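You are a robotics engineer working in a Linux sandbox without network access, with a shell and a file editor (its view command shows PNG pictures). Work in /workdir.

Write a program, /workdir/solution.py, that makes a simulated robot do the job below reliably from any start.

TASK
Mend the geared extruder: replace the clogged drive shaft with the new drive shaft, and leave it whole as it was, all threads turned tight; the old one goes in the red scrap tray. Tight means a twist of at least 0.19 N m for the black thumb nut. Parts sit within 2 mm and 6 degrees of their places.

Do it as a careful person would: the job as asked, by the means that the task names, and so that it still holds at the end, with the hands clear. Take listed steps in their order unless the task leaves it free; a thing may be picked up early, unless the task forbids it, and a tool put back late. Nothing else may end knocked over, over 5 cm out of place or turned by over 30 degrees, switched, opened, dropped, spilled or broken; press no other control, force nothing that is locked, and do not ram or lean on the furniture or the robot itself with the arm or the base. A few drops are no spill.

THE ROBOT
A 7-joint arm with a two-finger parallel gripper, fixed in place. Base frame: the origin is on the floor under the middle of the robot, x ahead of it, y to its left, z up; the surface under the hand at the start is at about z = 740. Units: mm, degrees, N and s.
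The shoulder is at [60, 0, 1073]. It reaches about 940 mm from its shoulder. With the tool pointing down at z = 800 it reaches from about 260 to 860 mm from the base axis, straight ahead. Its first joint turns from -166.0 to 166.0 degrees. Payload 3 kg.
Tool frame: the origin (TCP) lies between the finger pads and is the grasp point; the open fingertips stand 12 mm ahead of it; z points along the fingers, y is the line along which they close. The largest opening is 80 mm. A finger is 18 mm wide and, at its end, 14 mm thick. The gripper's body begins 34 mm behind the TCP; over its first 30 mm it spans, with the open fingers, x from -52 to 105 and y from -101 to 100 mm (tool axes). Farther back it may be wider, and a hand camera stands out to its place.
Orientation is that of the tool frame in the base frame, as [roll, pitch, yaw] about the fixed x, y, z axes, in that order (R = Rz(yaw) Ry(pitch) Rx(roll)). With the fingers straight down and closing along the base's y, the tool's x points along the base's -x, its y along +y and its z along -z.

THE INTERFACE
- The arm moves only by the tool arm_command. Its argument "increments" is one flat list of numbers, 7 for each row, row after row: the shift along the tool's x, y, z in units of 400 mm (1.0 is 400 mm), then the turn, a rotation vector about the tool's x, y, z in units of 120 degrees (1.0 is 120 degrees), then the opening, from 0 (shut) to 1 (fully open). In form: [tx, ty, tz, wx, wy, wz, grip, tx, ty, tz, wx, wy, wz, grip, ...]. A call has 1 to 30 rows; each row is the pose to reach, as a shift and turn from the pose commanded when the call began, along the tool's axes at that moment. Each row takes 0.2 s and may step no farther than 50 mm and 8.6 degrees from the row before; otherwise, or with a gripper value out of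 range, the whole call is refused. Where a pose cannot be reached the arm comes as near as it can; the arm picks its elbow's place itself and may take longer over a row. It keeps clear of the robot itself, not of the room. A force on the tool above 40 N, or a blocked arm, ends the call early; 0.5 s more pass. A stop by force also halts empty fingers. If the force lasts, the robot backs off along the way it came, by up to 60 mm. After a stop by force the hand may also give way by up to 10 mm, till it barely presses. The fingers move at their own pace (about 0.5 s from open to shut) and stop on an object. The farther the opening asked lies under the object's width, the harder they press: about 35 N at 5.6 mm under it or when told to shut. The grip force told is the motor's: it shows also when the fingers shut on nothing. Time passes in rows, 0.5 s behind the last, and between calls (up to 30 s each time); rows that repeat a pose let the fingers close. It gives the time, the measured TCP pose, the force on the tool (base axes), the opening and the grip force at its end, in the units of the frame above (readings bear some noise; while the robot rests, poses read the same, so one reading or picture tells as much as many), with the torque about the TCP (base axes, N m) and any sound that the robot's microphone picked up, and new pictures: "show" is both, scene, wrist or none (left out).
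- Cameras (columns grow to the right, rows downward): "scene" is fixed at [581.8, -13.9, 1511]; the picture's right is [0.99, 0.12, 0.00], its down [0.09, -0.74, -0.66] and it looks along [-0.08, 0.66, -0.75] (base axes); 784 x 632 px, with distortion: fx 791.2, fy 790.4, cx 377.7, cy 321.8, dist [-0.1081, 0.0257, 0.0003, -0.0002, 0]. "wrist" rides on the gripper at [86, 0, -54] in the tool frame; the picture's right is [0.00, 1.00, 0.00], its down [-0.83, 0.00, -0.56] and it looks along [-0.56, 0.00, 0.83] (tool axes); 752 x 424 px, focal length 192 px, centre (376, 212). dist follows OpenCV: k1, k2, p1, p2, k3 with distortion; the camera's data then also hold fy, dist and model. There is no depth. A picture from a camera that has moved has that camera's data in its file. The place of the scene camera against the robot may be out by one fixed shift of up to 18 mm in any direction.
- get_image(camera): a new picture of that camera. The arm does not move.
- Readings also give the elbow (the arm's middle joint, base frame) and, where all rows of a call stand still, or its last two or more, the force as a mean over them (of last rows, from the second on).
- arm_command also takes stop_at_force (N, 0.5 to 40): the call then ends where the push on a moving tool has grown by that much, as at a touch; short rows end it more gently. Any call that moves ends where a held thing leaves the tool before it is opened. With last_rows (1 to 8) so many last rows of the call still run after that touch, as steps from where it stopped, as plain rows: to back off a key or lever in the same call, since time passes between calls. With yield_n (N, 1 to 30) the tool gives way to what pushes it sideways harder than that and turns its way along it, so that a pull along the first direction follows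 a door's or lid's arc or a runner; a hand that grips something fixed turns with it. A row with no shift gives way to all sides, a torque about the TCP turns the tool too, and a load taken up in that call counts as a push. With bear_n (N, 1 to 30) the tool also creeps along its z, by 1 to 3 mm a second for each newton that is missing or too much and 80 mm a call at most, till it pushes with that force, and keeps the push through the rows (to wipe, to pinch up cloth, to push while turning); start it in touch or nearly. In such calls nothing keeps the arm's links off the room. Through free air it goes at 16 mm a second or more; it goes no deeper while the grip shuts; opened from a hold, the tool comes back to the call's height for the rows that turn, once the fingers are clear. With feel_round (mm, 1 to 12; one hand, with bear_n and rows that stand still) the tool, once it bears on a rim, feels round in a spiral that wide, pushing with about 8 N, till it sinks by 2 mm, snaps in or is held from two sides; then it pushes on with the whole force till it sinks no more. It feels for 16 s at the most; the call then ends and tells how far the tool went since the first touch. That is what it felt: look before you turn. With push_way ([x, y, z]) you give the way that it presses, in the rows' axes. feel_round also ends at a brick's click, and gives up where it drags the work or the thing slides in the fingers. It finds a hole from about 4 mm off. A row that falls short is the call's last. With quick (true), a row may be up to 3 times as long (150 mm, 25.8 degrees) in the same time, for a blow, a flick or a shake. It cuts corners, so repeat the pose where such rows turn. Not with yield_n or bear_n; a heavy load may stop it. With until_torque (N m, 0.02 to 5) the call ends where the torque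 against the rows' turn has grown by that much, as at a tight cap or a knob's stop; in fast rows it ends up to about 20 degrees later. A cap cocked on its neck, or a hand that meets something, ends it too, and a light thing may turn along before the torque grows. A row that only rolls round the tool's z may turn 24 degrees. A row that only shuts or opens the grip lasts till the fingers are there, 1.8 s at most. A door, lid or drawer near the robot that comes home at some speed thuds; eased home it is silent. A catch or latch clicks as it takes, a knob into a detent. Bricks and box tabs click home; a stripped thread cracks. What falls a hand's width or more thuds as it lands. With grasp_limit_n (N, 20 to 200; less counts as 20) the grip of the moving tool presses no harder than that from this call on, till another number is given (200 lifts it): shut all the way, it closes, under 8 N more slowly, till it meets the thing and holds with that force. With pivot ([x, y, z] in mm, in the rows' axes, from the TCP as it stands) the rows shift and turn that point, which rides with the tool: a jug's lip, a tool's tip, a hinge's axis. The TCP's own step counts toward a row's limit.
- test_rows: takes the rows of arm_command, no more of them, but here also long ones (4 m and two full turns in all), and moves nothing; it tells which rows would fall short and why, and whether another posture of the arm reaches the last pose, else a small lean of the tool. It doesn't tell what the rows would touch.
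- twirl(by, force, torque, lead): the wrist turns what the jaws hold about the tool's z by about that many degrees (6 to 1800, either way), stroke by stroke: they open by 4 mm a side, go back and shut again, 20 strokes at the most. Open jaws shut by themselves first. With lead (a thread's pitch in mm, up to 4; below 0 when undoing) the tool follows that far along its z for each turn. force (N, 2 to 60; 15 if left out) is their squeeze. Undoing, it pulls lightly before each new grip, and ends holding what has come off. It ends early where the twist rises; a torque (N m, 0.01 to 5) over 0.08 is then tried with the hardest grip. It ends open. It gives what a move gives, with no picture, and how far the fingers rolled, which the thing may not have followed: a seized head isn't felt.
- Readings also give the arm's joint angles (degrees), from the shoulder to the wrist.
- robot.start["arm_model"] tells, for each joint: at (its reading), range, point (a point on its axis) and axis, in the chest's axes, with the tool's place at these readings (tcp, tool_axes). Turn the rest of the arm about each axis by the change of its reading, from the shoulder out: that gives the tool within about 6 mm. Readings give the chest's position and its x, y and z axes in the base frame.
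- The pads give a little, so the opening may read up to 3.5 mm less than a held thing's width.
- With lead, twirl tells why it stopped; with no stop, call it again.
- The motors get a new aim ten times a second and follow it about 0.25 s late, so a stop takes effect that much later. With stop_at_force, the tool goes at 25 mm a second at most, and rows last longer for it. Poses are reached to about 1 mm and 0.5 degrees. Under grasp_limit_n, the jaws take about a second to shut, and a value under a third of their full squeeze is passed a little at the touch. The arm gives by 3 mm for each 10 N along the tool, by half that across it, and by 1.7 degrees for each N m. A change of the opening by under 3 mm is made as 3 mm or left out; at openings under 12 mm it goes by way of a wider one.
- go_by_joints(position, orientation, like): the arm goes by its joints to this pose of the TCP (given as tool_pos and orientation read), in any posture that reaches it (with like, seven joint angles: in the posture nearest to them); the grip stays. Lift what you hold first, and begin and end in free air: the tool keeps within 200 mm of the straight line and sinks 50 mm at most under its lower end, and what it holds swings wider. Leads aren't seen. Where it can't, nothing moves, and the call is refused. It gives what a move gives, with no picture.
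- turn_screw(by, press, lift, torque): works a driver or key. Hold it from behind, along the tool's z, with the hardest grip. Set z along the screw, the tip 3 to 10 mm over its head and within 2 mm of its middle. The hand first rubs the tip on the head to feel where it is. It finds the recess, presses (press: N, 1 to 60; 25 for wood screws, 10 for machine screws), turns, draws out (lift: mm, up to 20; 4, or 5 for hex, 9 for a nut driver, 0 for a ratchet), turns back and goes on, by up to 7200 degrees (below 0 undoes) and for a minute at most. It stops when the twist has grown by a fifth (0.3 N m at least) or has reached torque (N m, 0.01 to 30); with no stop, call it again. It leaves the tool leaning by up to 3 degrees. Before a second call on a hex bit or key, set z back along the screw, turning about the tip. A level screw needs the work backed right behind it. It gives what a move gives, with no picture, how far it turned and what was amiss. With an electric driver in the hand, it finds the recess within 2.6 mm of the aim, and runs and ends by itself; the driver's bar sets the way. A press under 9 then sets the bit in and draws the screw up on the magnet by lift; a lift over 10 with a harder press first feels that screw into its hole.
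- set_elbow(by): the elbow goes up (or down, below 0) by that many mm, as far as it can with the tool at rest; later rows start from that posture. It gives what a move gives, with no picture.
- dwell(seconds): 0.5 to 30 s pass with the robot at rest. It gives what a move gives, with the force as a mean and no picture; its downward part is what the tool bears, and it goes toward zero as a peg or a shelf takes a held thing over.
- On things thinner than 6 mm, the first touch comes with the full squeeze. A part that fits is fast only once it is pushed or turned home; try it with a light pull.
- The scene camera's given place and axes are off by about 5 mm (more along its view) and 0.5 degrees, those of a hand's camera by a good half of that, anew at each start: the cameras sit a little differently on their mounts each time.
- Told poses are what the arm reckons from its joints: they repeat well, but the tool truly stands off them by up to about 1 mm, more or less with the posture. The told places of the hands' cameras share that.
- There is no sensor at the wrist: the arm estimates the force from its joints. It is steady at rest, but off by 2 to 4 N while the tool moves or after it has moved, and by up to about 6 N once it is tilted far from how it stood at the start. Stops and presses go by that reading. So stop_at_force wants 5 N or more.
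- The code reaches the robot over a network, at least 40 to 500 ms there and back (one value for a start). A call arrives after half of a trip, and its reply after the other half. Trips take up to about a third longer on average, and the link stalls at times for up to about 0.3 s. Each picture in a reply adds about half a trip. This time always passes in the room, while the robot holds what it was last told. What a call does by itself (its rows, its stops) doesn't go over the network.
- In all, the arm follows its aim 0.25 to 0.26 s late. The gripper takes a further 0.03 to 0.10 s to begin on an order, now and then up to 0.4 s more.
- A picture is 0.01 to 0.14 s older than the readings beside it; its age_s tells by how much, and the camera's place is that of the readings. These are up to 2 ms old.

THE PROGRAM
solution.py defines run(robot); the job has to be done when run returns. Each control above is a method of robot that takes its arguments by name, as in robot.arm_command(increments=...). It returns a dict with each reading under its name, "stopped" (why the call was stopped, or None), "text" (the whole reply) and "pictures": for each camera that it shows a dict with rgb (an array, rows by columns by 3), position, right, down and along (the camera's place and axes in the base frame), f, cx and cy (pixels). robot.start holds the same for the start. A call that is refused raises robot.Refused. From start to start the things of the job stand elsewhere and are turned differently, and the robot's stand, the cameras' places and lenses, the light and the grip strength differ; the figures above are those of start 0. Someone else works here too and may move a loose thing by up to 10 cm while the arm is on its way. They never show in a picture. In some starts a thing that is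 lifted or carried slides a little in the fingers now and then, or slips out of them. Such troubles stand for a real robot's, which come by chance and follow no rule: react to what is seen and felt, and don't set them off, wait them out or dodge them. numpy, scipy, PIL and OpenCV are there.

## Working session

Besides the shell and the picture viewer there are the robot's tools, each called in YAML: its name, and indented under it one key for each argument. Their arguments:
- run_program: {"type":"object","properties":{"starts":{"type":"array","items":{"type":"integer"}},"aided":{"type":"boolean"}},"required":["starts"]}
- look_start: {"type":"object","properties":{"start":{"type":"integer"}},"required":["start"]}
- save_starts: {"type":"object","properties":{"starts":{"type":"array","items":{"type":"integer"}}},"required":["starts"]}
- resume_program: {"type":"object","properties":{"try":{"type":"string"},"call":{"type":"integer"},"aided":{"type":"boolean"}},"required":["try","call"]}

Start 0 reads:
time_s: 0.0
tool_pos: [334.3, 449.0, 1107.5]
orientation: [-180.0, 0.0, -180.0]
contact_force: [0.0, 0.0, 0.0]
wrist_torque: [0.0, 0.0, 0.0]
opening: 80.0
gripper_force: 0.0
joint angles: [58.4, -5.1, 0.2, 119.1, 0.0, 66.0, 58.6]
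elbow: [88.1, 45.8, 1395.1]
chest position: [-0.3, -0.0, 1073.0]
chest axes: [[1.0, 0.0, 0.0], [0.0, 1.0, 0.0], [0.0, 0.0, 1.0]]
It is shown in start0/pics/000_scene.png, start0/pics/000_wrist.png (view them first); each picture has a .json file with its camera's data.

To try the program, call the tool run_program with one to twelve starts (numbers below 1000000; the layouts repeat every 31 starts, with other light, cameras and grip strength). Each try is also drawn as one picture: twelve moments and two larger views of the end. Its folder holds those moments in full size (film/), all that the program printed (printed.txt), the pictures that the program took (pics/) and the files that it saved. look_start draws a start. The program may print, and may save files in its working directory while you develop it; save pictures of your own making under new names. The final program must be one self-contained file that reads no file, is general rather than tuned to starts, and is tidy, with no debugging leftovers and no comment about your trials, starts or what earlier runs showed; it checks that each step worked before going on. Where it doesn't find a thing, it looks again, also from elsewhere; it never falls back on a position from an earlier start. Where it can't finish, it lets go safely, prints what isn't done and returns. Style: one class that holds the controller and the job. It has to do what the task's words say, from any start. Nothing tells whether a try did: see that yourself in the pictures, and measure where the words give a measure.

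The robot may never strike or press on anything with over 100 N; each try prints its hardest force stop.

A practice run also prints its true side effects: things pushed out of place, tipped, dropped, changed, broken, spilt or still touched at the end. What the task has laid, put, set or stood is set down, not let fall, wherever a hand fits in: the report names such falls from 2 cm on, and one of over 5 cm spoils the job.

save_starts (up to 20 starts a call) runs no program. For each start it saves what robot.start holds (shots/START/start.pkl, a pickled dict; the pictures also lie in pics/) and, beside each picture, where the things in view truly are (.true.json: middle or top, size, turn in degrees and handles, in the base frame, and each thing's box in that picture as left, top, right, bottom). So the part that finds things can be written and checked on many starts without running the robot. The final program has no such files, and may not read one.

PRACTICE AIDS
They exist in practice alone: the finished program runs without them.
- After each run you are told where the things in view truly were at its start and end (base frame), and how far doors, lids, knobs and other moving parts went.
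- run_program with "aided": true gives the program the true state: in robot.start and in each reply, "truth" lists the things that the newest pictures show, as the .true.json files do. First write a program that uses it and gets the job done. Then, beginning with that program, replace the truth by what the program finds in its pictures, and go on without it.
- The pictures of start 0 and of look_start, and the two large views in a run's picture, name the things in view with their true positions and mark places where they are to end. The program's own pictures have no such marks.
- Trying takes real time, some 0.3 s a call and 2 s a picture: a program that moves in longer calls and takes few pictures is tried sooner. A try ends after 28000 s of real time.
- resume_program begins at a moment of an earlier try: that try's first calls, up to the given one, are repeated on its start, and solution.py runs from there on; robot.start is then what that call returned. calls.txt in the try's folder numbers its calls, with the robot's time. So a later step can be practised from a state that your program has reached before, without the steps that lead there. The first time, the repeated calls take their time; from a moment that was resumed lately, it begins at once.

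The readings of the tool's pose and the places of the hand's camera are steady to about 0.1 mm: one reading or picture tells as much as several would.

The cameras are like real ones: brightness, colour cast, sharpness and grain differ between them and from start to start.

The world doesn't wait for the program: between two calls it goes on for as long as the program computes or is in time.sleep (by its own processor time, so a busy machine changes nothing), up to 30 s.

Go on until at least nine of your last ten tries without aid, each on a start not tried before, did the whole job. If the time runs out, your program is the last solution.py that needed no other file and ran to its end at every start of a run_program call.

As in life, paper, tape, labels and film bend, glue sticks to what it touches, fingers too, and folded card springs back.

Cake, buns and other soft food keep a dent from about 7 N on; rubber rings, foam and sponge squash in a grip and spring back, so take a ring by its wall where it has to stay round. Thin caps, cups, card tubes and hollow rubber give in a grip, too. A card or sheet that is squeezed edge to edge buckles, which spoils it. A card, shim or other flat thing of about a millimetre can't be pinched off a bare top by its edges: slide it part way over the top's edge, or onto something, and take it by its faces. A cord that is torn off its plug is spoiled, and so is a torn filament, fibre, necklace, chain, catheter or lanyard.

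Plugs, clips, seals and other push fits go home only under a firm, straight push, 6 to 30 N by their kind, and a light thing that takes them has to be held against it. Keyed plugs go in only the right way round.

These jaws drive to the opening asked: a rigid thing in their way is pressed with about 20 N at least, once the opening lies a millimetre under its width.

```bash
cd /workdir; ls -laR . | head -50; cat start0/pics/*.json; nproc; python3 -c "import numpy, scipy, cv2; print(numpy.__version__, scipy.__version__, cv2.__version__)"; pip list 2>/dev/null
```

```text
.:
total 16
drwxr-xr-x  4 agent agent 4096 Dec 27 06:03 .
drwxr-xr-x 22 root  root  4096 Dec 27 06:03 ..
drwxr-xr-x  2 agent agent 4096 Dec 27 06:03 pics
drwxr-xr-x  3 agent agent 4096 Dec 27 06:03 start0

./pics:
total 8
drwxr-xr-x 2 agent agent 4096 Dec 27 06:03 .
drwxr-xr-x 4 agent agent 4096 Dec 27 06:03 ..

./start0:
total 12
drwxr-xr-x 3 agent agent 4096 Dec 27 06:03 .
drwxr-xr-x 4 agent agent 4096 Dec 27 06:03 ..
drwxr-xr-x 2 agent agent 4096 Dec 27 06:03 pics

./start0/pics:
total 1088
drwxr-xr-x 2 agent agent   4096 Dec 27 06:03 .
drwxr-xr-x 3 agent agent   4096 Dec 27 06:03 ..
-rw-r--r-- 1 agent agent    273 Jan  1  1970 000_scene.json
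-rw-r--r-- 1 agent agent 636990 Jan  1  1970 000_scene.png
-rw-r--r-- 1 agent agent    190 Jan  1  1970 000_wrist.json
-rw-r--r-- 1 agent agent 457570 Jan  1  1970 000_wrist.png
{"position": [581.8, -13.9, 1511.0], "right": [0.9926, 0.1216, 0.0], "down": [0.0909, -0.742, -0.6642], "along": [-0.0808, 0.6592, -0.7476], "f": 791.2, "cx": 377.7, "cy": 321.8, "fy": 790.4, "dist": [-0.1081, 0.0257, 0.0003, -0.0002, 0], "model": "radial", "age_s": 0.113}{"position": [248.6, 448.9, 1161.9], "right": [-0.0007, 1.0, -0.0004], "down": [0.8274, 0.0008, 0.5616], "along": [0.5616, 0.0, -0.8274], "f": 191.5, "cx": 376.0, "cy": 212.0, "age_s": 0.05}2
2.3.5 1.16.1 4.12.0
```

View /workdir/start0/pics/000_scene.png

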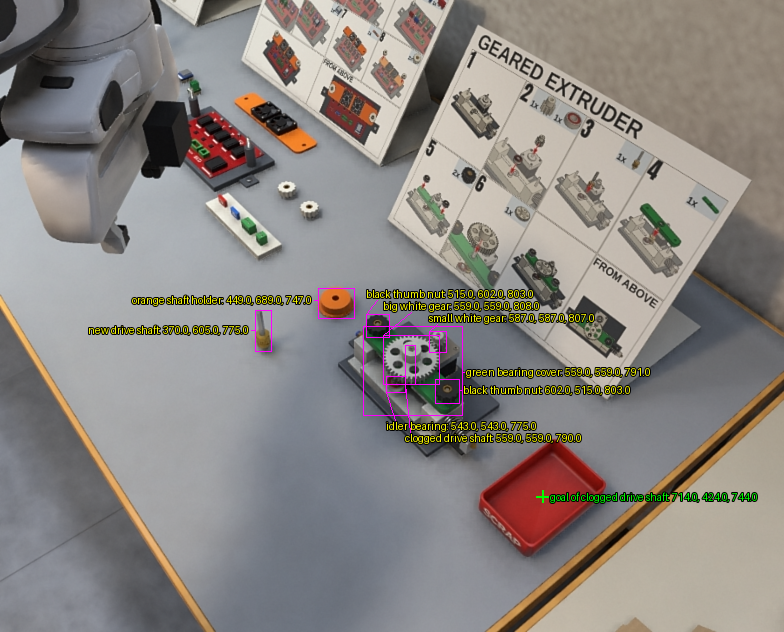

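View /workdir/start0/pics/000_wrist.png

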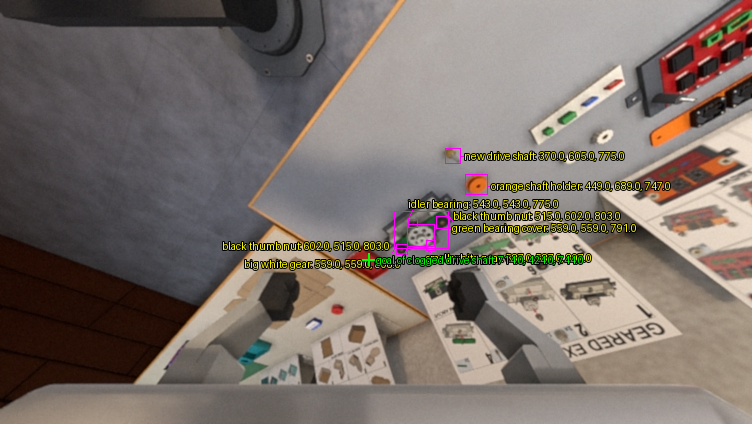

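save_starts:
  starts: [0,1,2,3,4,5,6,7,8,9,10,11,12,13,14,15,16,17,18,19]

```text
shots/0: start.pkl, pics/000_scene.true.json, pics/000_wrist.true.json
shots/1: start.pkl, pics/000_scene.true.json, pics/000_wrist.true.json
shots/2: start.pkl, pics/000_scene.true.json, pics/000_wrist.true.json
shots/3: start.pkl, pics/000_scene.true.json, pics/000_wrist.true.json
shots/4: start.pkl, pics/000_scene.true.json, pics/000_wrist.true.json
shots/5: start.pkl, pics/000_scene.true.json, pics/000_wrist.true.json
shots/6: start.pkl, pics/000_scene.true.json, pics/000_wrist.true.json
shots/7: start.pkl, pics/000_scene.true.json, pics/000_wrist.true.json
shots/8: start.pkl, pics/000_scene.true.json, pics/000_wrist.true.json
shots/9: start.pkl, pics/000_scene.true.json, pics/000_wrist.true.json
shots/10: start.pkl, pics/000_scene.true.json, pics/000_wrist.true.json
shots/11: start.pkl, pics/000_scene.true.json, pics/000_wrist.true.json
shots/12: start.pkl, pics/000_scene.true.json, pics/000_wrist.true.json
shots/13: start.pkl, pics/000_scene.true.json, pics/000_wrist.true.json
shots/14: start.pkl, pics/000_scene.true.json, pics/000_wrist.true.json
shots/15: start.pkl, pics/000_scene.true.json, pics/000_wrist.true.json
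shots/16: start.pkl, pics/000_scene.true.json, pics/000_wrist.true.json
shots/17: start.pkl, pics/000_scene.true.json, pics/000_wrist.true.json
shots/18: start.pkl, pics/000_scene.true.json, pics/000_wrist.true.json
shots/19: start.pkl, pics/000_scene.true.json, pics/000_wrist.true.json
```

look_start:
  start: 1

```text
time_s: 0.0
tool_pos: [293.8, -354.8, 1054.3]
orientation: [-180.0, 0.0, -180.0]
contact_force: [0.0, 0.0, 0.0]
wrist_torque: [0.0, 0.0, 0.0]
opening: 79.9
gripper_force: 0.0
joint angles: [-54.7, -20.1, -1.8, 142.7, -0.7, 57.5, -56.0]
elbow: [40.0, 24.0, 1397.8]
chest position: [0.1, 0.1, 1073.1]
chest axes: [[1.0, 0.0, 0.0], [0.0, 1.0, 0.0], [0.0, 0.0, 1.0]]
pictures: runs/002_start1/pics/000_scene.png, runs/002_start1/pics/000_wrist.png
```

```bash
cd /workdir; ls -R shots/0 runs; cat shots/0/pics/000_scene.true.json; echo; cat shots/0/pics/000_wrist.true.json; echo; python3 -c "
import pickle
d=pickle.load(open('shots/0/start.pkl','rb'))
for k,v in d.items():
    if k!='pictures': print(k,v)
for c,p in d['pictures'].items():
    print(c,{k:(v if k!='rgb' else v.shape) for k,v in p.items()})
"
```

```text
runs:
002_start1

runs/002_start1:
pics

runs/002_start1/pics:
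000_scene.json
000_scene.png
000_wrist.json
000_wrist.png

shots/0:
pics
start.pkl

shots/0/pics:
000_scene.json
000_scene.png
000_scene.true.json
000_wrist.json
000_wrist.png
000_wrist.true.json
{"time_s": 0.0, "things": [{"name": "idler bearing", "centre": [543.0, 543.0, 775.0], "size": [22.0, 22.0, 7.0], "yaw": -45.0, "tilt": 0, "foot_top_z": [771.0, 778.0], "box": [386, 376, 405, 392]}, {"name": "new drive shaft", "centre": [370.0, 605.0, 775.0], "size": [18.0, 18.0, 69.0], "yaw": -26.0, "tilt": 0, "foot_top_z": [740.0, 809.0], "box": [255, 310, 271, 351]}, {"name": "green bearing cover", "centre": [559.0, 559.0, 791.0], "size": [152.0, 32.0, 10.0], "yaw": -45.0, "tilt": 0, "foot_top_z": [786.0, 796.0], "box": [363, 326, 462, 415]}, {"name": "small white gear", "centre": [587.0, 587.0, 807.0], "size": [20.0, 20.0, 19.0], "yaw": 45.0, "tilt": 0, "foot_top_z": [797.0, 816.0], "box": [429, 331, 446, 352]}, {"name": "big white gear", "centre": [559.0, 559.0, 808.0], "size": [65.0, 65.0, 25.0], "yaw": -45.0, "tilt": 0, "foot_top_z": [796.0, 821.0], "box": [383, 335, 439, 384]}, {"name": "black thumb nut", "centre": [515.0, 602.0, 803.0], "size": [27.0, 27.0, 15.0], "yaw": -45.0, "tilt": 0, "foot_top_z": [796.0, 811.0], "box": [366, 314, 389, 337]}, {"name": "black thumb nut", "centre": [602.0, 515.0, 803.0], "size": [27.0, 27.0, 15.0], "yaw": -45.0, "tilt": 0, "foot_top_z": [796.0, 811.0], "box": [435, 379, 459, 403]}, {"name": "clogged drive shaft", "centre": [559.0, 559.0, 790.0], "size": [18.0, 18.0, 69.0], "yaw": -45.0, "tilt": 0, "foot_top_z": [756.0, 825.0], "box": [405, 345, 415, 384]}, {"name": "red scrap tray", "top": [714.0, 424.0, 744.0], "size": [72.0, 112.0], "yaw": -45.0}, {"name": "orange shaft holder", "centre": [449.0, 689.0, 747.0], "size": [48.0, 48.0,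 15.0], "yaw": -45.0, "tilt": 0, "foot_top_z": [740.0, 755.0], "box": [318, 288, 354, 318]}]}
{"time_s": 0.0, "things": [{"name": "idler bearing", "centre": [543.0, 543.0, 775.0], "size": [22.0, 22.0, 7.0], "yaw": -45.0, "tilt": 0, "foot_top_z": [771.0, 778.0], "box": [408, 219, 417, 227]}, {"name": "new drive shaft", "centre": [370.0, 605.0, 775.0], "size": [18.0, 18.0, 69.0], "yaw": -26.0, "tilt": 0, "foot_top_z": [740.0, 809.0], "box": [445, 148, 460, 163]}, {"name": "green bearing cover", "centre": [559.0, 559.0, 791.0], "size": [152.0, 32.0, 10.0], "yaw": -45.0, "tilt": 0, "foot_top_z": [786.0, 796.0], "box": [394, 211, 448, 248]}, {"name": "small white gear", "centre": [587.0, 587.0, 807.0], "size": [20.0, 20.0, 19.0], "yaw": 45.0, "tilt": 0, "foot_top_z": [797.0, 816.0], "box": [426, 240, 435, 250]}, {"name": "big white gear", "centre": [559.0, 559.0, 808.0], "size": [65.0, 65.0, 25.0], "yaw": -45.0, "tilt": 0, "foot_top_z": [796.0, 821.0], "box": [407, 224, 434, 246]}, {"name": "black thumb nut", "centre": [515.0, 602.0, 803.0], "size": [27.0, 27.0, 15.0], "yaw": -45.0, "tilt": 0, "foot_top_z": [796.0, 811.0], "box": [436, 216, 449, 228]}, {"name": "black thumb nut", "centre": [602.0, 515.0, 803.0], "size": [27.0, 27.0, 15.0], "yaw": -45.0, "tilt": 0, "foot_top_z": [796.0, 811.0], "box": [396, 244, 407, 254]}, {"name": "clogged drive shaft", "centre": [559.0, 559.0, 790.0], "size": [18.0, 18.0, 69.0], "yaw": -45.0, "tilt": 0, "foot_top_z": [756.0, 825.0]}, {"name": "red scrap tray", "top": [714.0, 424.0, 744.0], "size": [72.0, 112.0], "yaw": -45.0}, {"name": "orange shaft holder", "centre": [449.0, 689.0, 747.0], "size": [48.0, 48.0, 15.0], "yaw": -45.0, "tilt": 0, "foot_top_z": [740.0, 755.0], "box": [465, 174, 487, 194]}]}
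stopped None
text time_s: 0.0
tool_pos: [334.3, 449.0, 1107.5]
orientation: [-180.0, 0.0, -180.0]
contact_force: [0.0, 0.0, 0.0]
wrist_torque: [0.0, 0.0, 0.0]
opening: 80.0
gripper_force: 0.0
joint angles: [58.4, -5.1, 0.2, 119.1, 0.0, 66.0, 58.6]
elbow: [88.1, 45.8, 1395.1]
chest position: [-0.3, -0.0, 1073.0]
chest axes: [[1.0, 0.0, 0.0], [0.0, 1.0, 0.0], [0.0, 0.0, 1.0]]
time_s 0.0
tool_pos [334.3, 449.0, 1107.5]
orientation [-180.0, 0.0, -180.0]
contact_force [0.0, 0.0, 0.0]
wrist_torque [0.0, 0.0, 0.0]
opening 80.0
gripper_force 0.0
joint angles [58.4, -5.1, 0.2, 119.1, 0.0, 66.0, 58.6]
elbow [88.1, 45.8, 1395.1]
chest position [-0.3, -0.0, 1073.0]
chest axes [[1.0, 0.0, 0.0], [0.0, 1.0, 0.0], [0.0, 0.0, 1.0]]
arm_model {'at': [58.4, -5.15, 0.18, 119.12, 0.01, 66.04, 58.56], 'range': [[-164.0, 164.0], [-99.0, 99.0], [-164.0, 164.0], [6.0, 174.0], [-164.0, 164.0], [-33.0, 179.0], [-209.0, 119.0]], 'point': [[60.0, 0.0, 0.0], [60.0, 0.0, 0.0], [45.1, -24.2, 314.7], [88.0, 46.0, 322.1], [288.4, 374.0, 241.5], [288.4, 374.0, 241.5], [334.2, 449.1, 134.5]], 'axis': [[0.0, 0.0, 1.0], [-0.8517, 0.524, 0.0], [-0.047, -0.0765, 0.996], [-0.8534, 0.5213, -0.0003], [0.4764, 0.7797, -0.4063], [-0.8534, 0.5213, -0.0001], [0.0, -0.0003, -1.0]], 'slides': [False, False, False, False, False, False, False], 'tcp': [334.2, 449.0, 34.5], 'tool_axes': [[-1.0, -0.0003, 0.0], [-0.0003, 1.0, -0.0003], [0.0, -0.0003, -1.0]]}
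scene {'position': array([ 581.8,  -13.9, 1511. ]), 'right': array([0.9926, 0.1216, 0.    ]), 'down': array([ 0.0909, -0.742 , -0.6642]), 'along': array([-0.0808,  0.6592, -0.7476]), 'f': 791.2, 'cx': 377.7, 'cy': 321.8, 'fy': 790.4, 'dist': array([-0.1081,  0.0257,  0.0003, -0.0002,  0.    ]), 'model': 'radial', 'age_s': 0.113, 'rgb': (632, 784, 3)}
wrist {'position': array([ 248.6,  448.9, 1161.9]), 'right': array([-7.e-04,  1.e+00, -4.e-04]), 'down': array([8.274e-01, 8.000e-04, 5.616e-01]), 'along': array([ 0.5616,  0.    , -0.8274]), 'f': 191.5, 'cx': 376.0, 'cy': 212.0, 'age_s': 0.05, 'rgb': (424, 752, 3)}
```

View /workdir/runs/002_start1/pics/000_scene.png

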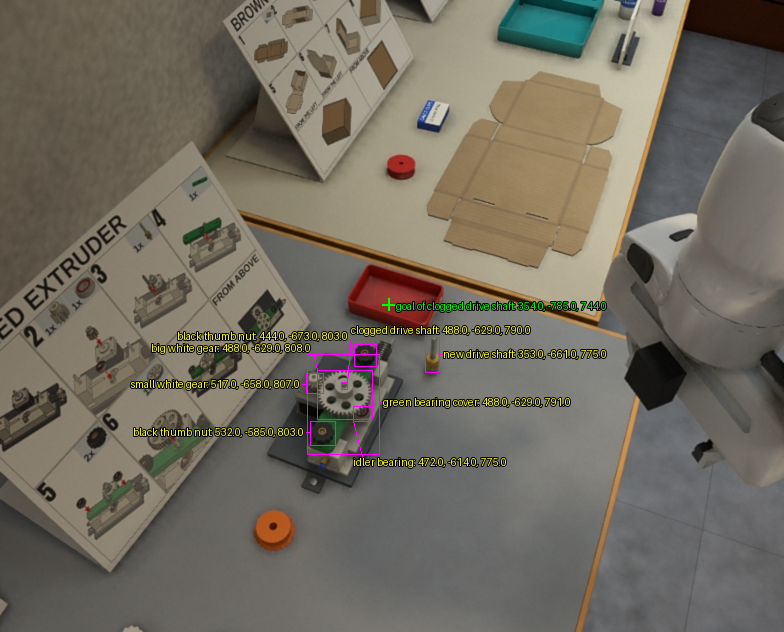

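save_starts:
  starts: [20,21,22,23,24,25,26,27,28,29,30]

```text
shots/20: start.pkl, pics/000_scene.true.json, pics/000_wrist.true.json
shots/21: start.pkl, pics/000_scene.true.json, pics/000_wrist.true.json
shots/22: start.pkl, pics/000_scene.true.json, pics/000_wrist.true.json
shots/23: start.pkl, pics/000_scene.true.json, pics/000_wrist.true.json
shots/24: start.pkl, pics/000_scene.true.json, pics/000_wrist.true.json
shots/25: start.pkl, pics/000_scene.true.json, pics/000_wrist.true.json
shots/26: start.pkl, pics/000_scene.true.json, pics/000_wrist.true.json
shots/27: start.pkl, pics/000_scene.true.json, pics/000_wrist.true.json
shots/28: start.pkl, pics/000_scene.true.json, pics/000_wrist.true.json
shots/29: start.pkl, pics/000_scene.true.json, pics/000_wrist.true.json
shots/30: start.pkl, pics/000_scene.true.json, pics/000_wrist.true.json
```

```bash
cd /workdir; cat > tab.py <<'E'
import json,pickle,numpy as np
for s in range(31):
    d=pickle.load(open(f'shots/{s}/start.pkl','rb'))
    T={}
    for c in('scene','wrist'):
        for t in json.load(open(f'shots/{s}/pics/000_{c}.true.json'))['things']:
            T.setdefault(t['name'],{})[tuple(t.get('centre',t.get('top')))]=t
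    g=list(T['big white gear'].values())[0]; c=np.array(g['centre']); cov=list(T['green bearing cover'].values())[0]
    sg=list(T['small white gear'].values())[0]
    v=np.array(sg['centre'])-c
    a=np.radians(cov['yaw']); ex=np.array([np.cos(a),np.sin(a)]); ey=np.array([-ex[1],ex[0]])
    if ey@v[:2]<0: ex,ey=-ex,-ey
    def L(n):
        if n not in T: return None
        t=list(T[n].values())[0]; p=np.array(t.get('centre',t.get('top')))-c
        return (round(p[:2]@ex),round(p[:2]@ey),t['yaw'])
    print(s,'tcp',d['tool_pos'],d['orientation'][2],'gear',c,'r',round(np.hypot(c[0]-60,c[1])),'yaw',cov['yaw'],g['yaw'],'ex',round(np.degrees(np.arctan2(ex[1],ex[0]))),'new',L('new drive shaft'),'hold',L('orange shaft holder'),'tray',L('red scrap tray'),'cam',d['pictures']['scene']['position'], d['pictures']['scene']['f'],d['pictures']['wrist']['f'], [k for k in T if k not in('idler bearing','new drive shaft','green bearing cover','small white gear','big white gear','black thumb nut','clogged drive shaft','red scrap tray','orange shaft holder')])
E
python3 tab.py
python3 -c "
from PIL import Image
import pickle
d=pickle.load(open('shots/0/start.pkl','rb'))
im=Image.fromarray(d['pictures']['scene']['rgb'])
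im.crop((380,10,760,410)).resize((1330,1400),Image.LANCZOS).save('/tmp/a.png')
im.crop((240,270,520,470)).resize((1400,1000),Image.LANCZOS).save('/tmp/b.png')
"
```

```text
0 tcp [334.3, 449.0, 1107.5] -180.0 gear [559. 559. 808.] r 749 yaw -45.0 -45.0 ex -45 new (-166, -101, -26.0) hold (-170, 14, -45.0) tray (205, 14, -45.0) cam [ 581.8  -13.9 1511. ] 791.2 191.5 []
1 tcp [293.8, -354.8, 1054.3] -180.0 gear [ 488. -629.  808.] r 761 yaw -135.0 -135.0 ex -135 new (118, -73, -140.0) hold None tray (205, 16, -135.0) cam [ 646.9 -129.3 1564.9] 751.0 191.5 []
2 tcp [450.3, 243.3, 1076.7] -180.0 gear [559. 559. 808.] r 749 yaw -45.0 -45.0 ex -45 new (122, 59, 162.0) hold None tray (205, 14, -45.0) cam [  -8.3  886.2 1449.9] 701.3 191.5 []
3 tcp [440.0, 204.0, 1081.6] -179.9 gear [559. 559. 808.] r 749 yaw -45.0 -45.0 ex -45 new (93, -100, 88.0) hold None tray (205, 14, -45.0) cam [ 631.6 -150.4 1393.5] 791.2 191.5 []
4 tcp [290.1, 403.2, 1107.6] 180.0 gear [594. 523. 808.] r 747 yaw -45.0 -45.0 ex -45 new (-105, -105, 12.0) hold None tray (154, 20, 153.0) cam [  40.8  847.4 1412.6] 735.5 191.5 []
5 tcp [318.5, 399.5, 1065.4] 179.9 gear [ 50. 690. 808.] r 690 yaw 0.0 0.0 ex 0 new (124, 49, 55.0) hold None tray (205, 15, 0.0) cam [-447.5  390.  1371.3] 739.7 191.5 ['brown pizza box right front ear', 'brown pizza box inner wall', 'brown pizza box wall top', 'brown pizza box front wall', 'brown pizza box right side']
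6 tcp [-138.7, 462.8, 1046.7] 180.0 gear [100. 740. 808.] r 741 yaw 0.0 0.0 ex 0 new (-150, -47, -102.0) hold (-170, 15, 0.0) tray (12, -106, -75.0) cam [ 600.   410.9 1463.4] 736.8 191.5 ['narrow terminal block', 'wide terminal block', 'blue fuse', 'white plug holder', 'red fuse']
7 tcp [241.3, 411.1, 1046.2] 180.0 gear [150. 740. 808.] r 745 yaw 0.0 0.0 ex 0 new (33, -148, 177.0) hold None tray (205, 15, 0.0) cam [-392.1  579.2 1400.1] 771.7 191.5 []
8 tcp [105.8, 471.5, 1040.4] -180.0 gear [100. 690. 808.] r 691 yaw 0.0 0.0 ex 0 new (77, 92, -68.0) hold (-170, 15, 0.0) tray (205, 15, 0.0) cam [ 678.6  380.1 1391.9] 780.0 191.5 []
9 tcp [-8.8, 491.2, 1106.7] -180.0 gear [100. 690. 808.] r 691 yaw 0.0 0.0 ex 0 new (-218, 74, -94.0) hold (-170, 15, 0.0) tray (205, 15, 0.0) cam [ 581.6  382.2 1516.3] 791.2 191.5 []
10 tcp [404.9, 267.5, 1026.6] -180.0 gear [523. 594. 808.] r 753 yaw -45.0 -45.0 ex -45 new (-121, -108, -103.0) hold None tray (205, 16, -45.0) cam [ -47.4  706.  1382.8] 753.3 191.5 ['brown pizza box right front ear', 'brown pizza box inner wall']
11 tcp [-204.9, 356.0, 1086.7] -179.9 gear [  0. 690. 808.] r 693 yaw 0.0 0.0 ex 0 new (26, -167, 92.0) hold None tray (205, 15, 0.0) cam [ 495.6  202.3 1408.3] 763.6 191.5 []
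12 tcp [395.5, 111.7, 1084.8] 179.7 gear [523. 453. 808.] r 648 yaw -45.0 -45.0 ex -45 new (-115, 142, -129.0) hold None tray (-10, 126, -145.0) cam [ -99.5  635.9 1461.7] 676.5 191.5 []
13 tcp [131.2, 353.4, 1066.3] 180.0 gear [ 50. 640. 808.] r 640 yaw 0.0 0.0 ex 0 new (6, 163, 23.0) hold None tray (205, 15, 0.0) cam [-432.8  153.4 1341.7] 750.7 191.5 []
14 tcp [164.6, 359.9, 1106.4] 180.0 gear [100. 690. 808.] r 691 yaw 0.0 0.0 ex 0 new (-57, -108, 32.0) hold None tray (205, 15, 0.0) cam [-428.8  293.  1363.3] 696.3 191.5 []
15 tcp [340.7, 345.4, 1103.2] -179.9 gear [453. 523. 808.] r 654 yaw -45.0 -45.0 ex -45 new (-229, -54, -39.0) hold None tray (204, 15, -45.0) cam [-527.9  539.4 1517.6] 791.2 191.5 []
16 tcp [-2.9, 456.6, 1094.1] 180.0 gear [100. 690. 808.] r 691 yaw 0.0 0.0 ex 0 new (-230, -53, 130.0) hold (-170, 15, 0.0) tray (205, 15, 0.0) cam [-734.2  122.8 1487.3] 791.2 191.5 []
17 tcp [82.2, 487.7, 1086.3] 180.0 gear [453. 523. 808.] r 654 yaw -45.0 -45.0 ex -45 new (151, -120, 32.0) hold None tray (204, 15, -45.0) cam [ 706.8  -84.3 1398. ] 751.2 191.5 ['narrow terminal block']
18 tcp [393.6, -182.8, 1046.6] -179.9 gear [590. 100. 808.] r 539 yaw -90.0 -90.0 ex -90 new (-186, -94, 70.0) hold None tray (60, 121, 5.0) cam [ -51.4  626.  1691.8] 791.2 191.5 ['brown pizza box right front ear', 'brown pizza box inner wall', 'brown pizza box wall top', 'brown pizza box front wall', 'brown pizza box right side', 'brown pizza box left front ear', 'brown pizza box']
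19 tcp [271.2, 482.7, 1109.9] 180.0 gear [  0. 690. 808.] r 693 yaw 0.0 0.0 ex 0 new (-130, -101, 9.0) hold None tray (205, 15, 0.0) cam [-540.9  377.5 1383.6] 780.9 191.5 ['brown pizza box right front ear', 'brown pizza box inner wall', 'brown pizza box wall top', 'brown pizza box front wall']
20 tcp [191.7, 327.7, 1062.2] 180.0 gear [ 50. 690. 808.] r 690 yaw 0.0 0.0 ex 0 new (-44, -132, 6.0) hold None tray (205, 15, 0.0) cam [ 597.1  353.5 1500. ] 791.2 191.5 []
21 tcp [32.4, 504.9, 1076.8] 180.0 gear [  0. 740. 808.] r 742 yaw 0.0 0.0 ex 0 new (-43, -133, 71.0) hold None tray (205, 15, 0.0) cam [-761.8  538.9 1717.4] 791.2 191.5 []
22 tcp [388.6, 132.4, 1111.5] 180.0 gear [559. 559. 808.] r 749 yaw -45.0 -45.0 ex -45 new (-112, -98, -89.0) hold None tray (205, 14, -45.0) cam [ -94.7  937.8 1401. ] 683.6 191.5 []
23 tcp [379.7, -7.1, 1109.7] 180.0 gear [559. 559. 808.] r 749 yaw -45.0 -45.0 ex -45 new (55, 89, 133.0) hold None tray (205, 14, -45.0) cam [ 712.9 -311.3 1360.7] 740.1 191.5 []
24 tcp [349.5, 336.4, 1103.8] -180.0 gear [ 50. 640. 808.] r 640 yaw 0.0 0.0 ex 0 new (129, -133, -100.0) hold None tray (205, 15, 0.0) cam [-449.7  329.3 1530.4] 751.2 191.5 ['brown pizza box right front ear', 'brown pizza box inner wall', 'brown pizza box wall top', 'brown pizza box front wall']
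25 tcp [-51.9, -551.6, 1034.1] 179.9 gear [ 488. -629.  808.] r 761 yaw -135.0 -135.0 ex -135 new (45, -120, 1.0) hold None tray (206, 15, -135.0) cam [-151.7 -847.1 1605. ] 791.2 191.5 ['brown pizza box right front ear', 'brown pizza box right side']
26 tcp [-14.4, 392.6, 1077.3] -180.0 gear [  0. 740. 808.] r 742 yaw 0.0 0.0 ex 0 new (121, -66, -22.0) hold None tray (205, 15, 0.0) cam [-366.   275.7 1456. ] 791.2 191.5 []
27 tcp [443.3, 195.4, 1083.2] -180.0 gear [594. 382. 808.] r 657 yaw -45.0 -45.0 ex -45 new (-110, -132, -34.0) hold None tray (206, 15, -45.0) cam [ 547.1 -322.6 1348.8] 791.2 191.5 []
28 tcp [-169.6, 454.4, 1115.1] 180.0 gear [ 50. 740. 808.] r 740 yaw 0.0 0.0 ex 0 new (98, -137, -67.0) hold None tray (205, 15, 0.0) cam [ 578.6  461.8 1498.7] 750.3 191.5 []
29 tcp [407.1, 235.8, 1108.5] 180.0 gear [594. 382. 808.] r 657 yaw -45.0 -45.0 ex -45 new (-101, 100, 145.0) hold None tray (206, 15, -45.0) cam [ 895.8 -149.6 1433.5] 778.9 191.5 []
30 tcp [71.1, 445.6, 1095.5] -180.0 gear [488. 488. 808.] r 649 yaw -45.0 -45.0 ex -45 new (21, 103, 3.0) hold None tray (-16, -103, 61.0) cam [ 605.6 -134.3 1415.9] 685.4 191.5 []
```

View /tmp/a.png

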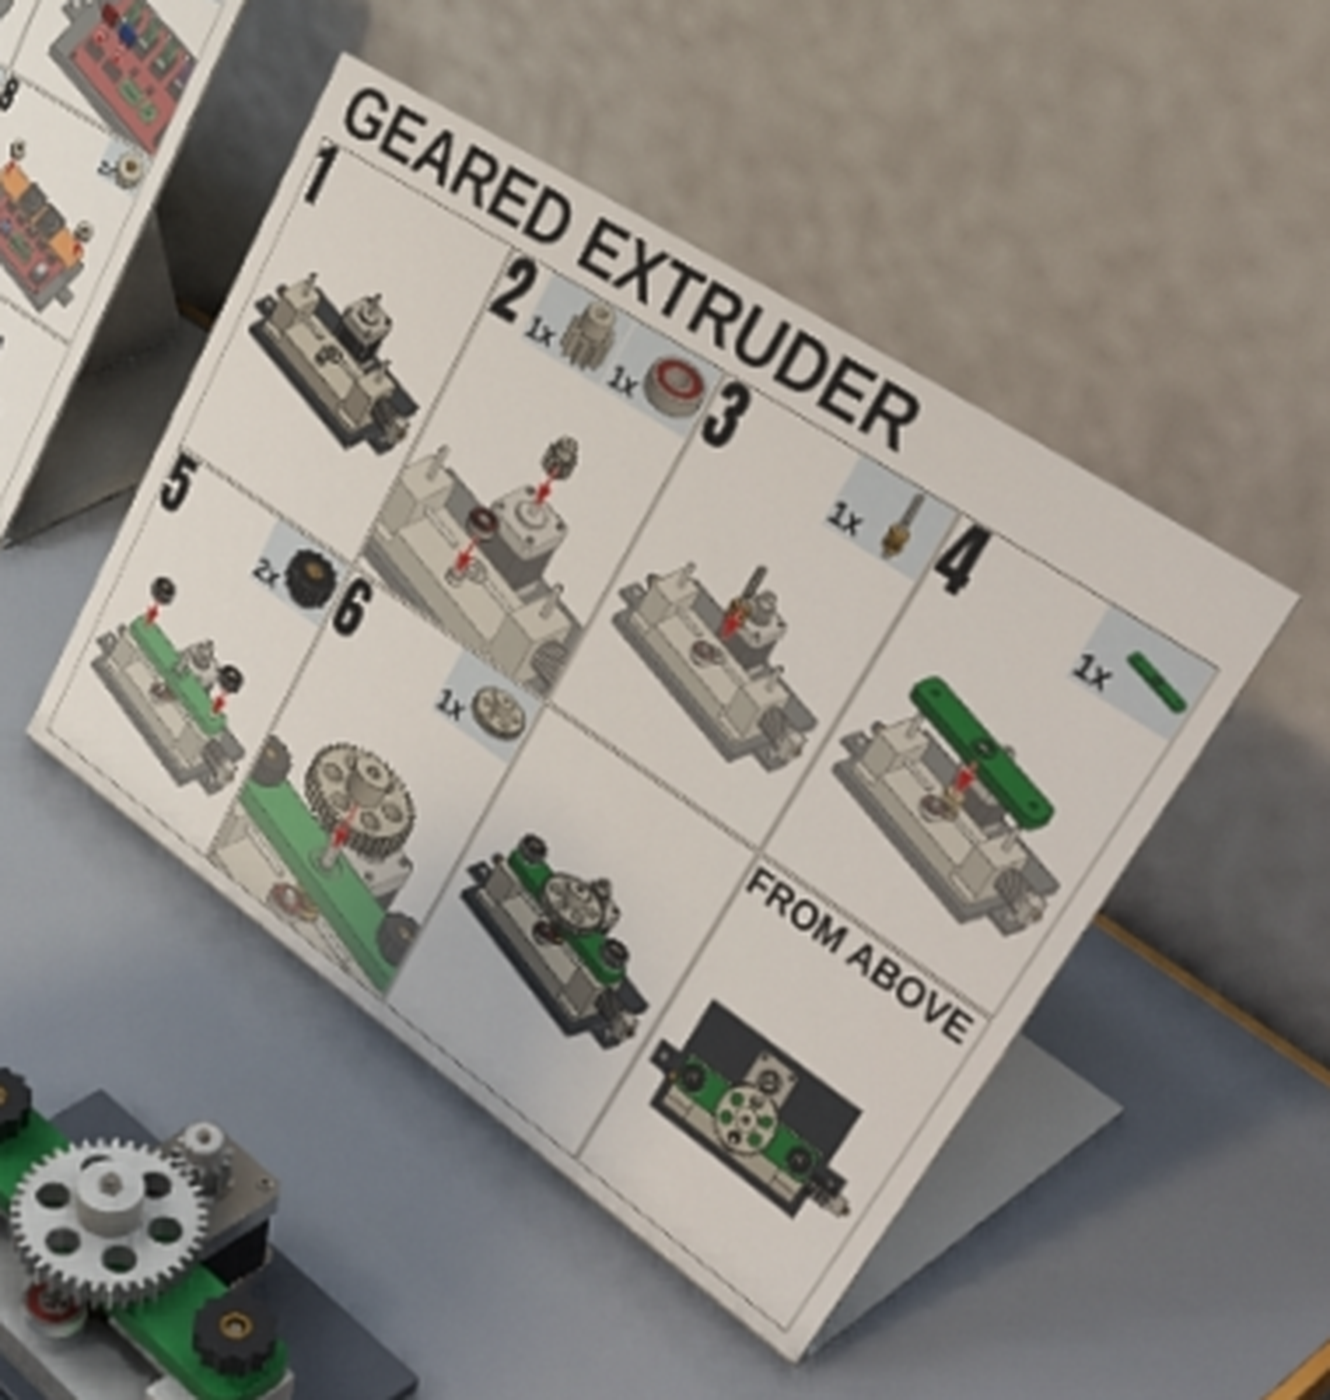

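View /tmp/b.png

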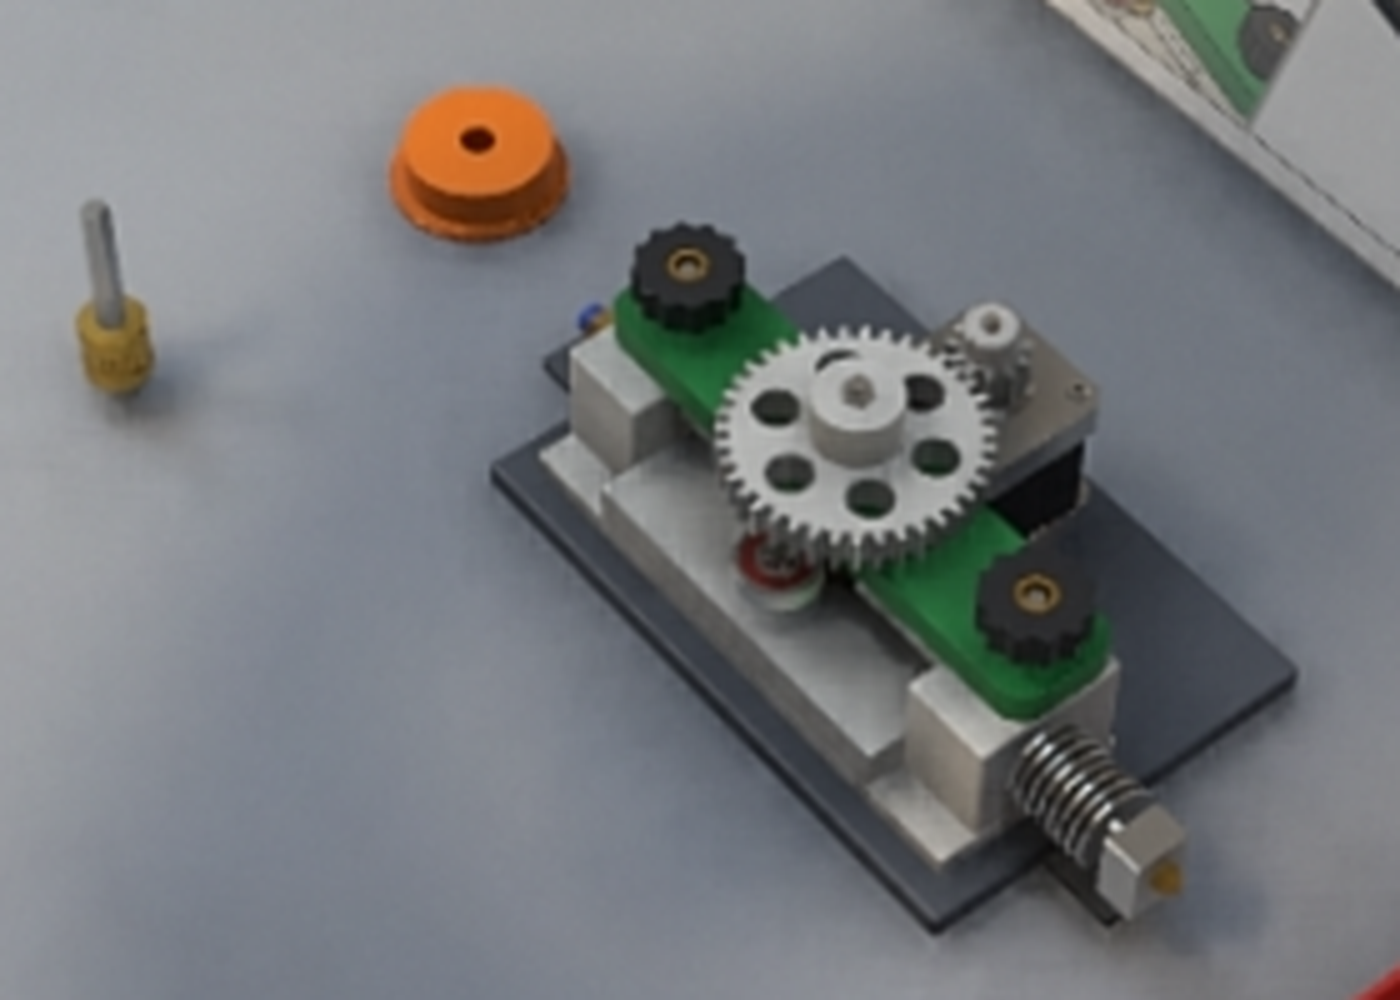

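```bash
cd /workdir; cat > mont.py <<'E'
import pickle,sys
from PIL import Image, ImageDraw
def mont(ss,cam,out,cols=3,sc=0.75):
    ims=[]
    for s in ss:
        d=pickle.load(open(f'shots/{s}/start.pkl','rb'))
        im=Image.fromarray(d['pictures'][cam]['rgb']); im=im.resize((int(im.width*sc),int(im.height*sc)),Image.LANCZOS)
        ImageDraw.Draw(im).text((5,5),str(s),fill=(255,255,0)); ims.append(im)
    w,h=ims[0].size
    M=Image.new('RGB',(w*cols,h*((len(ims)+cols-1)//cols)))
    for i,im in enumerate(ims): M.paste(im,((i%cols)*w,(i//cols)*h))
    M.save(out)
mont(range(2,11),'scene','/tmp/m1.png')
mont(range(11,20),'scene','/tmp/m2.png')
mont(range(20,31),'scene','/tmp/m3.png',cols=4,sc=0.62)
E
python3 mont.py
```

```text
(no output)
```

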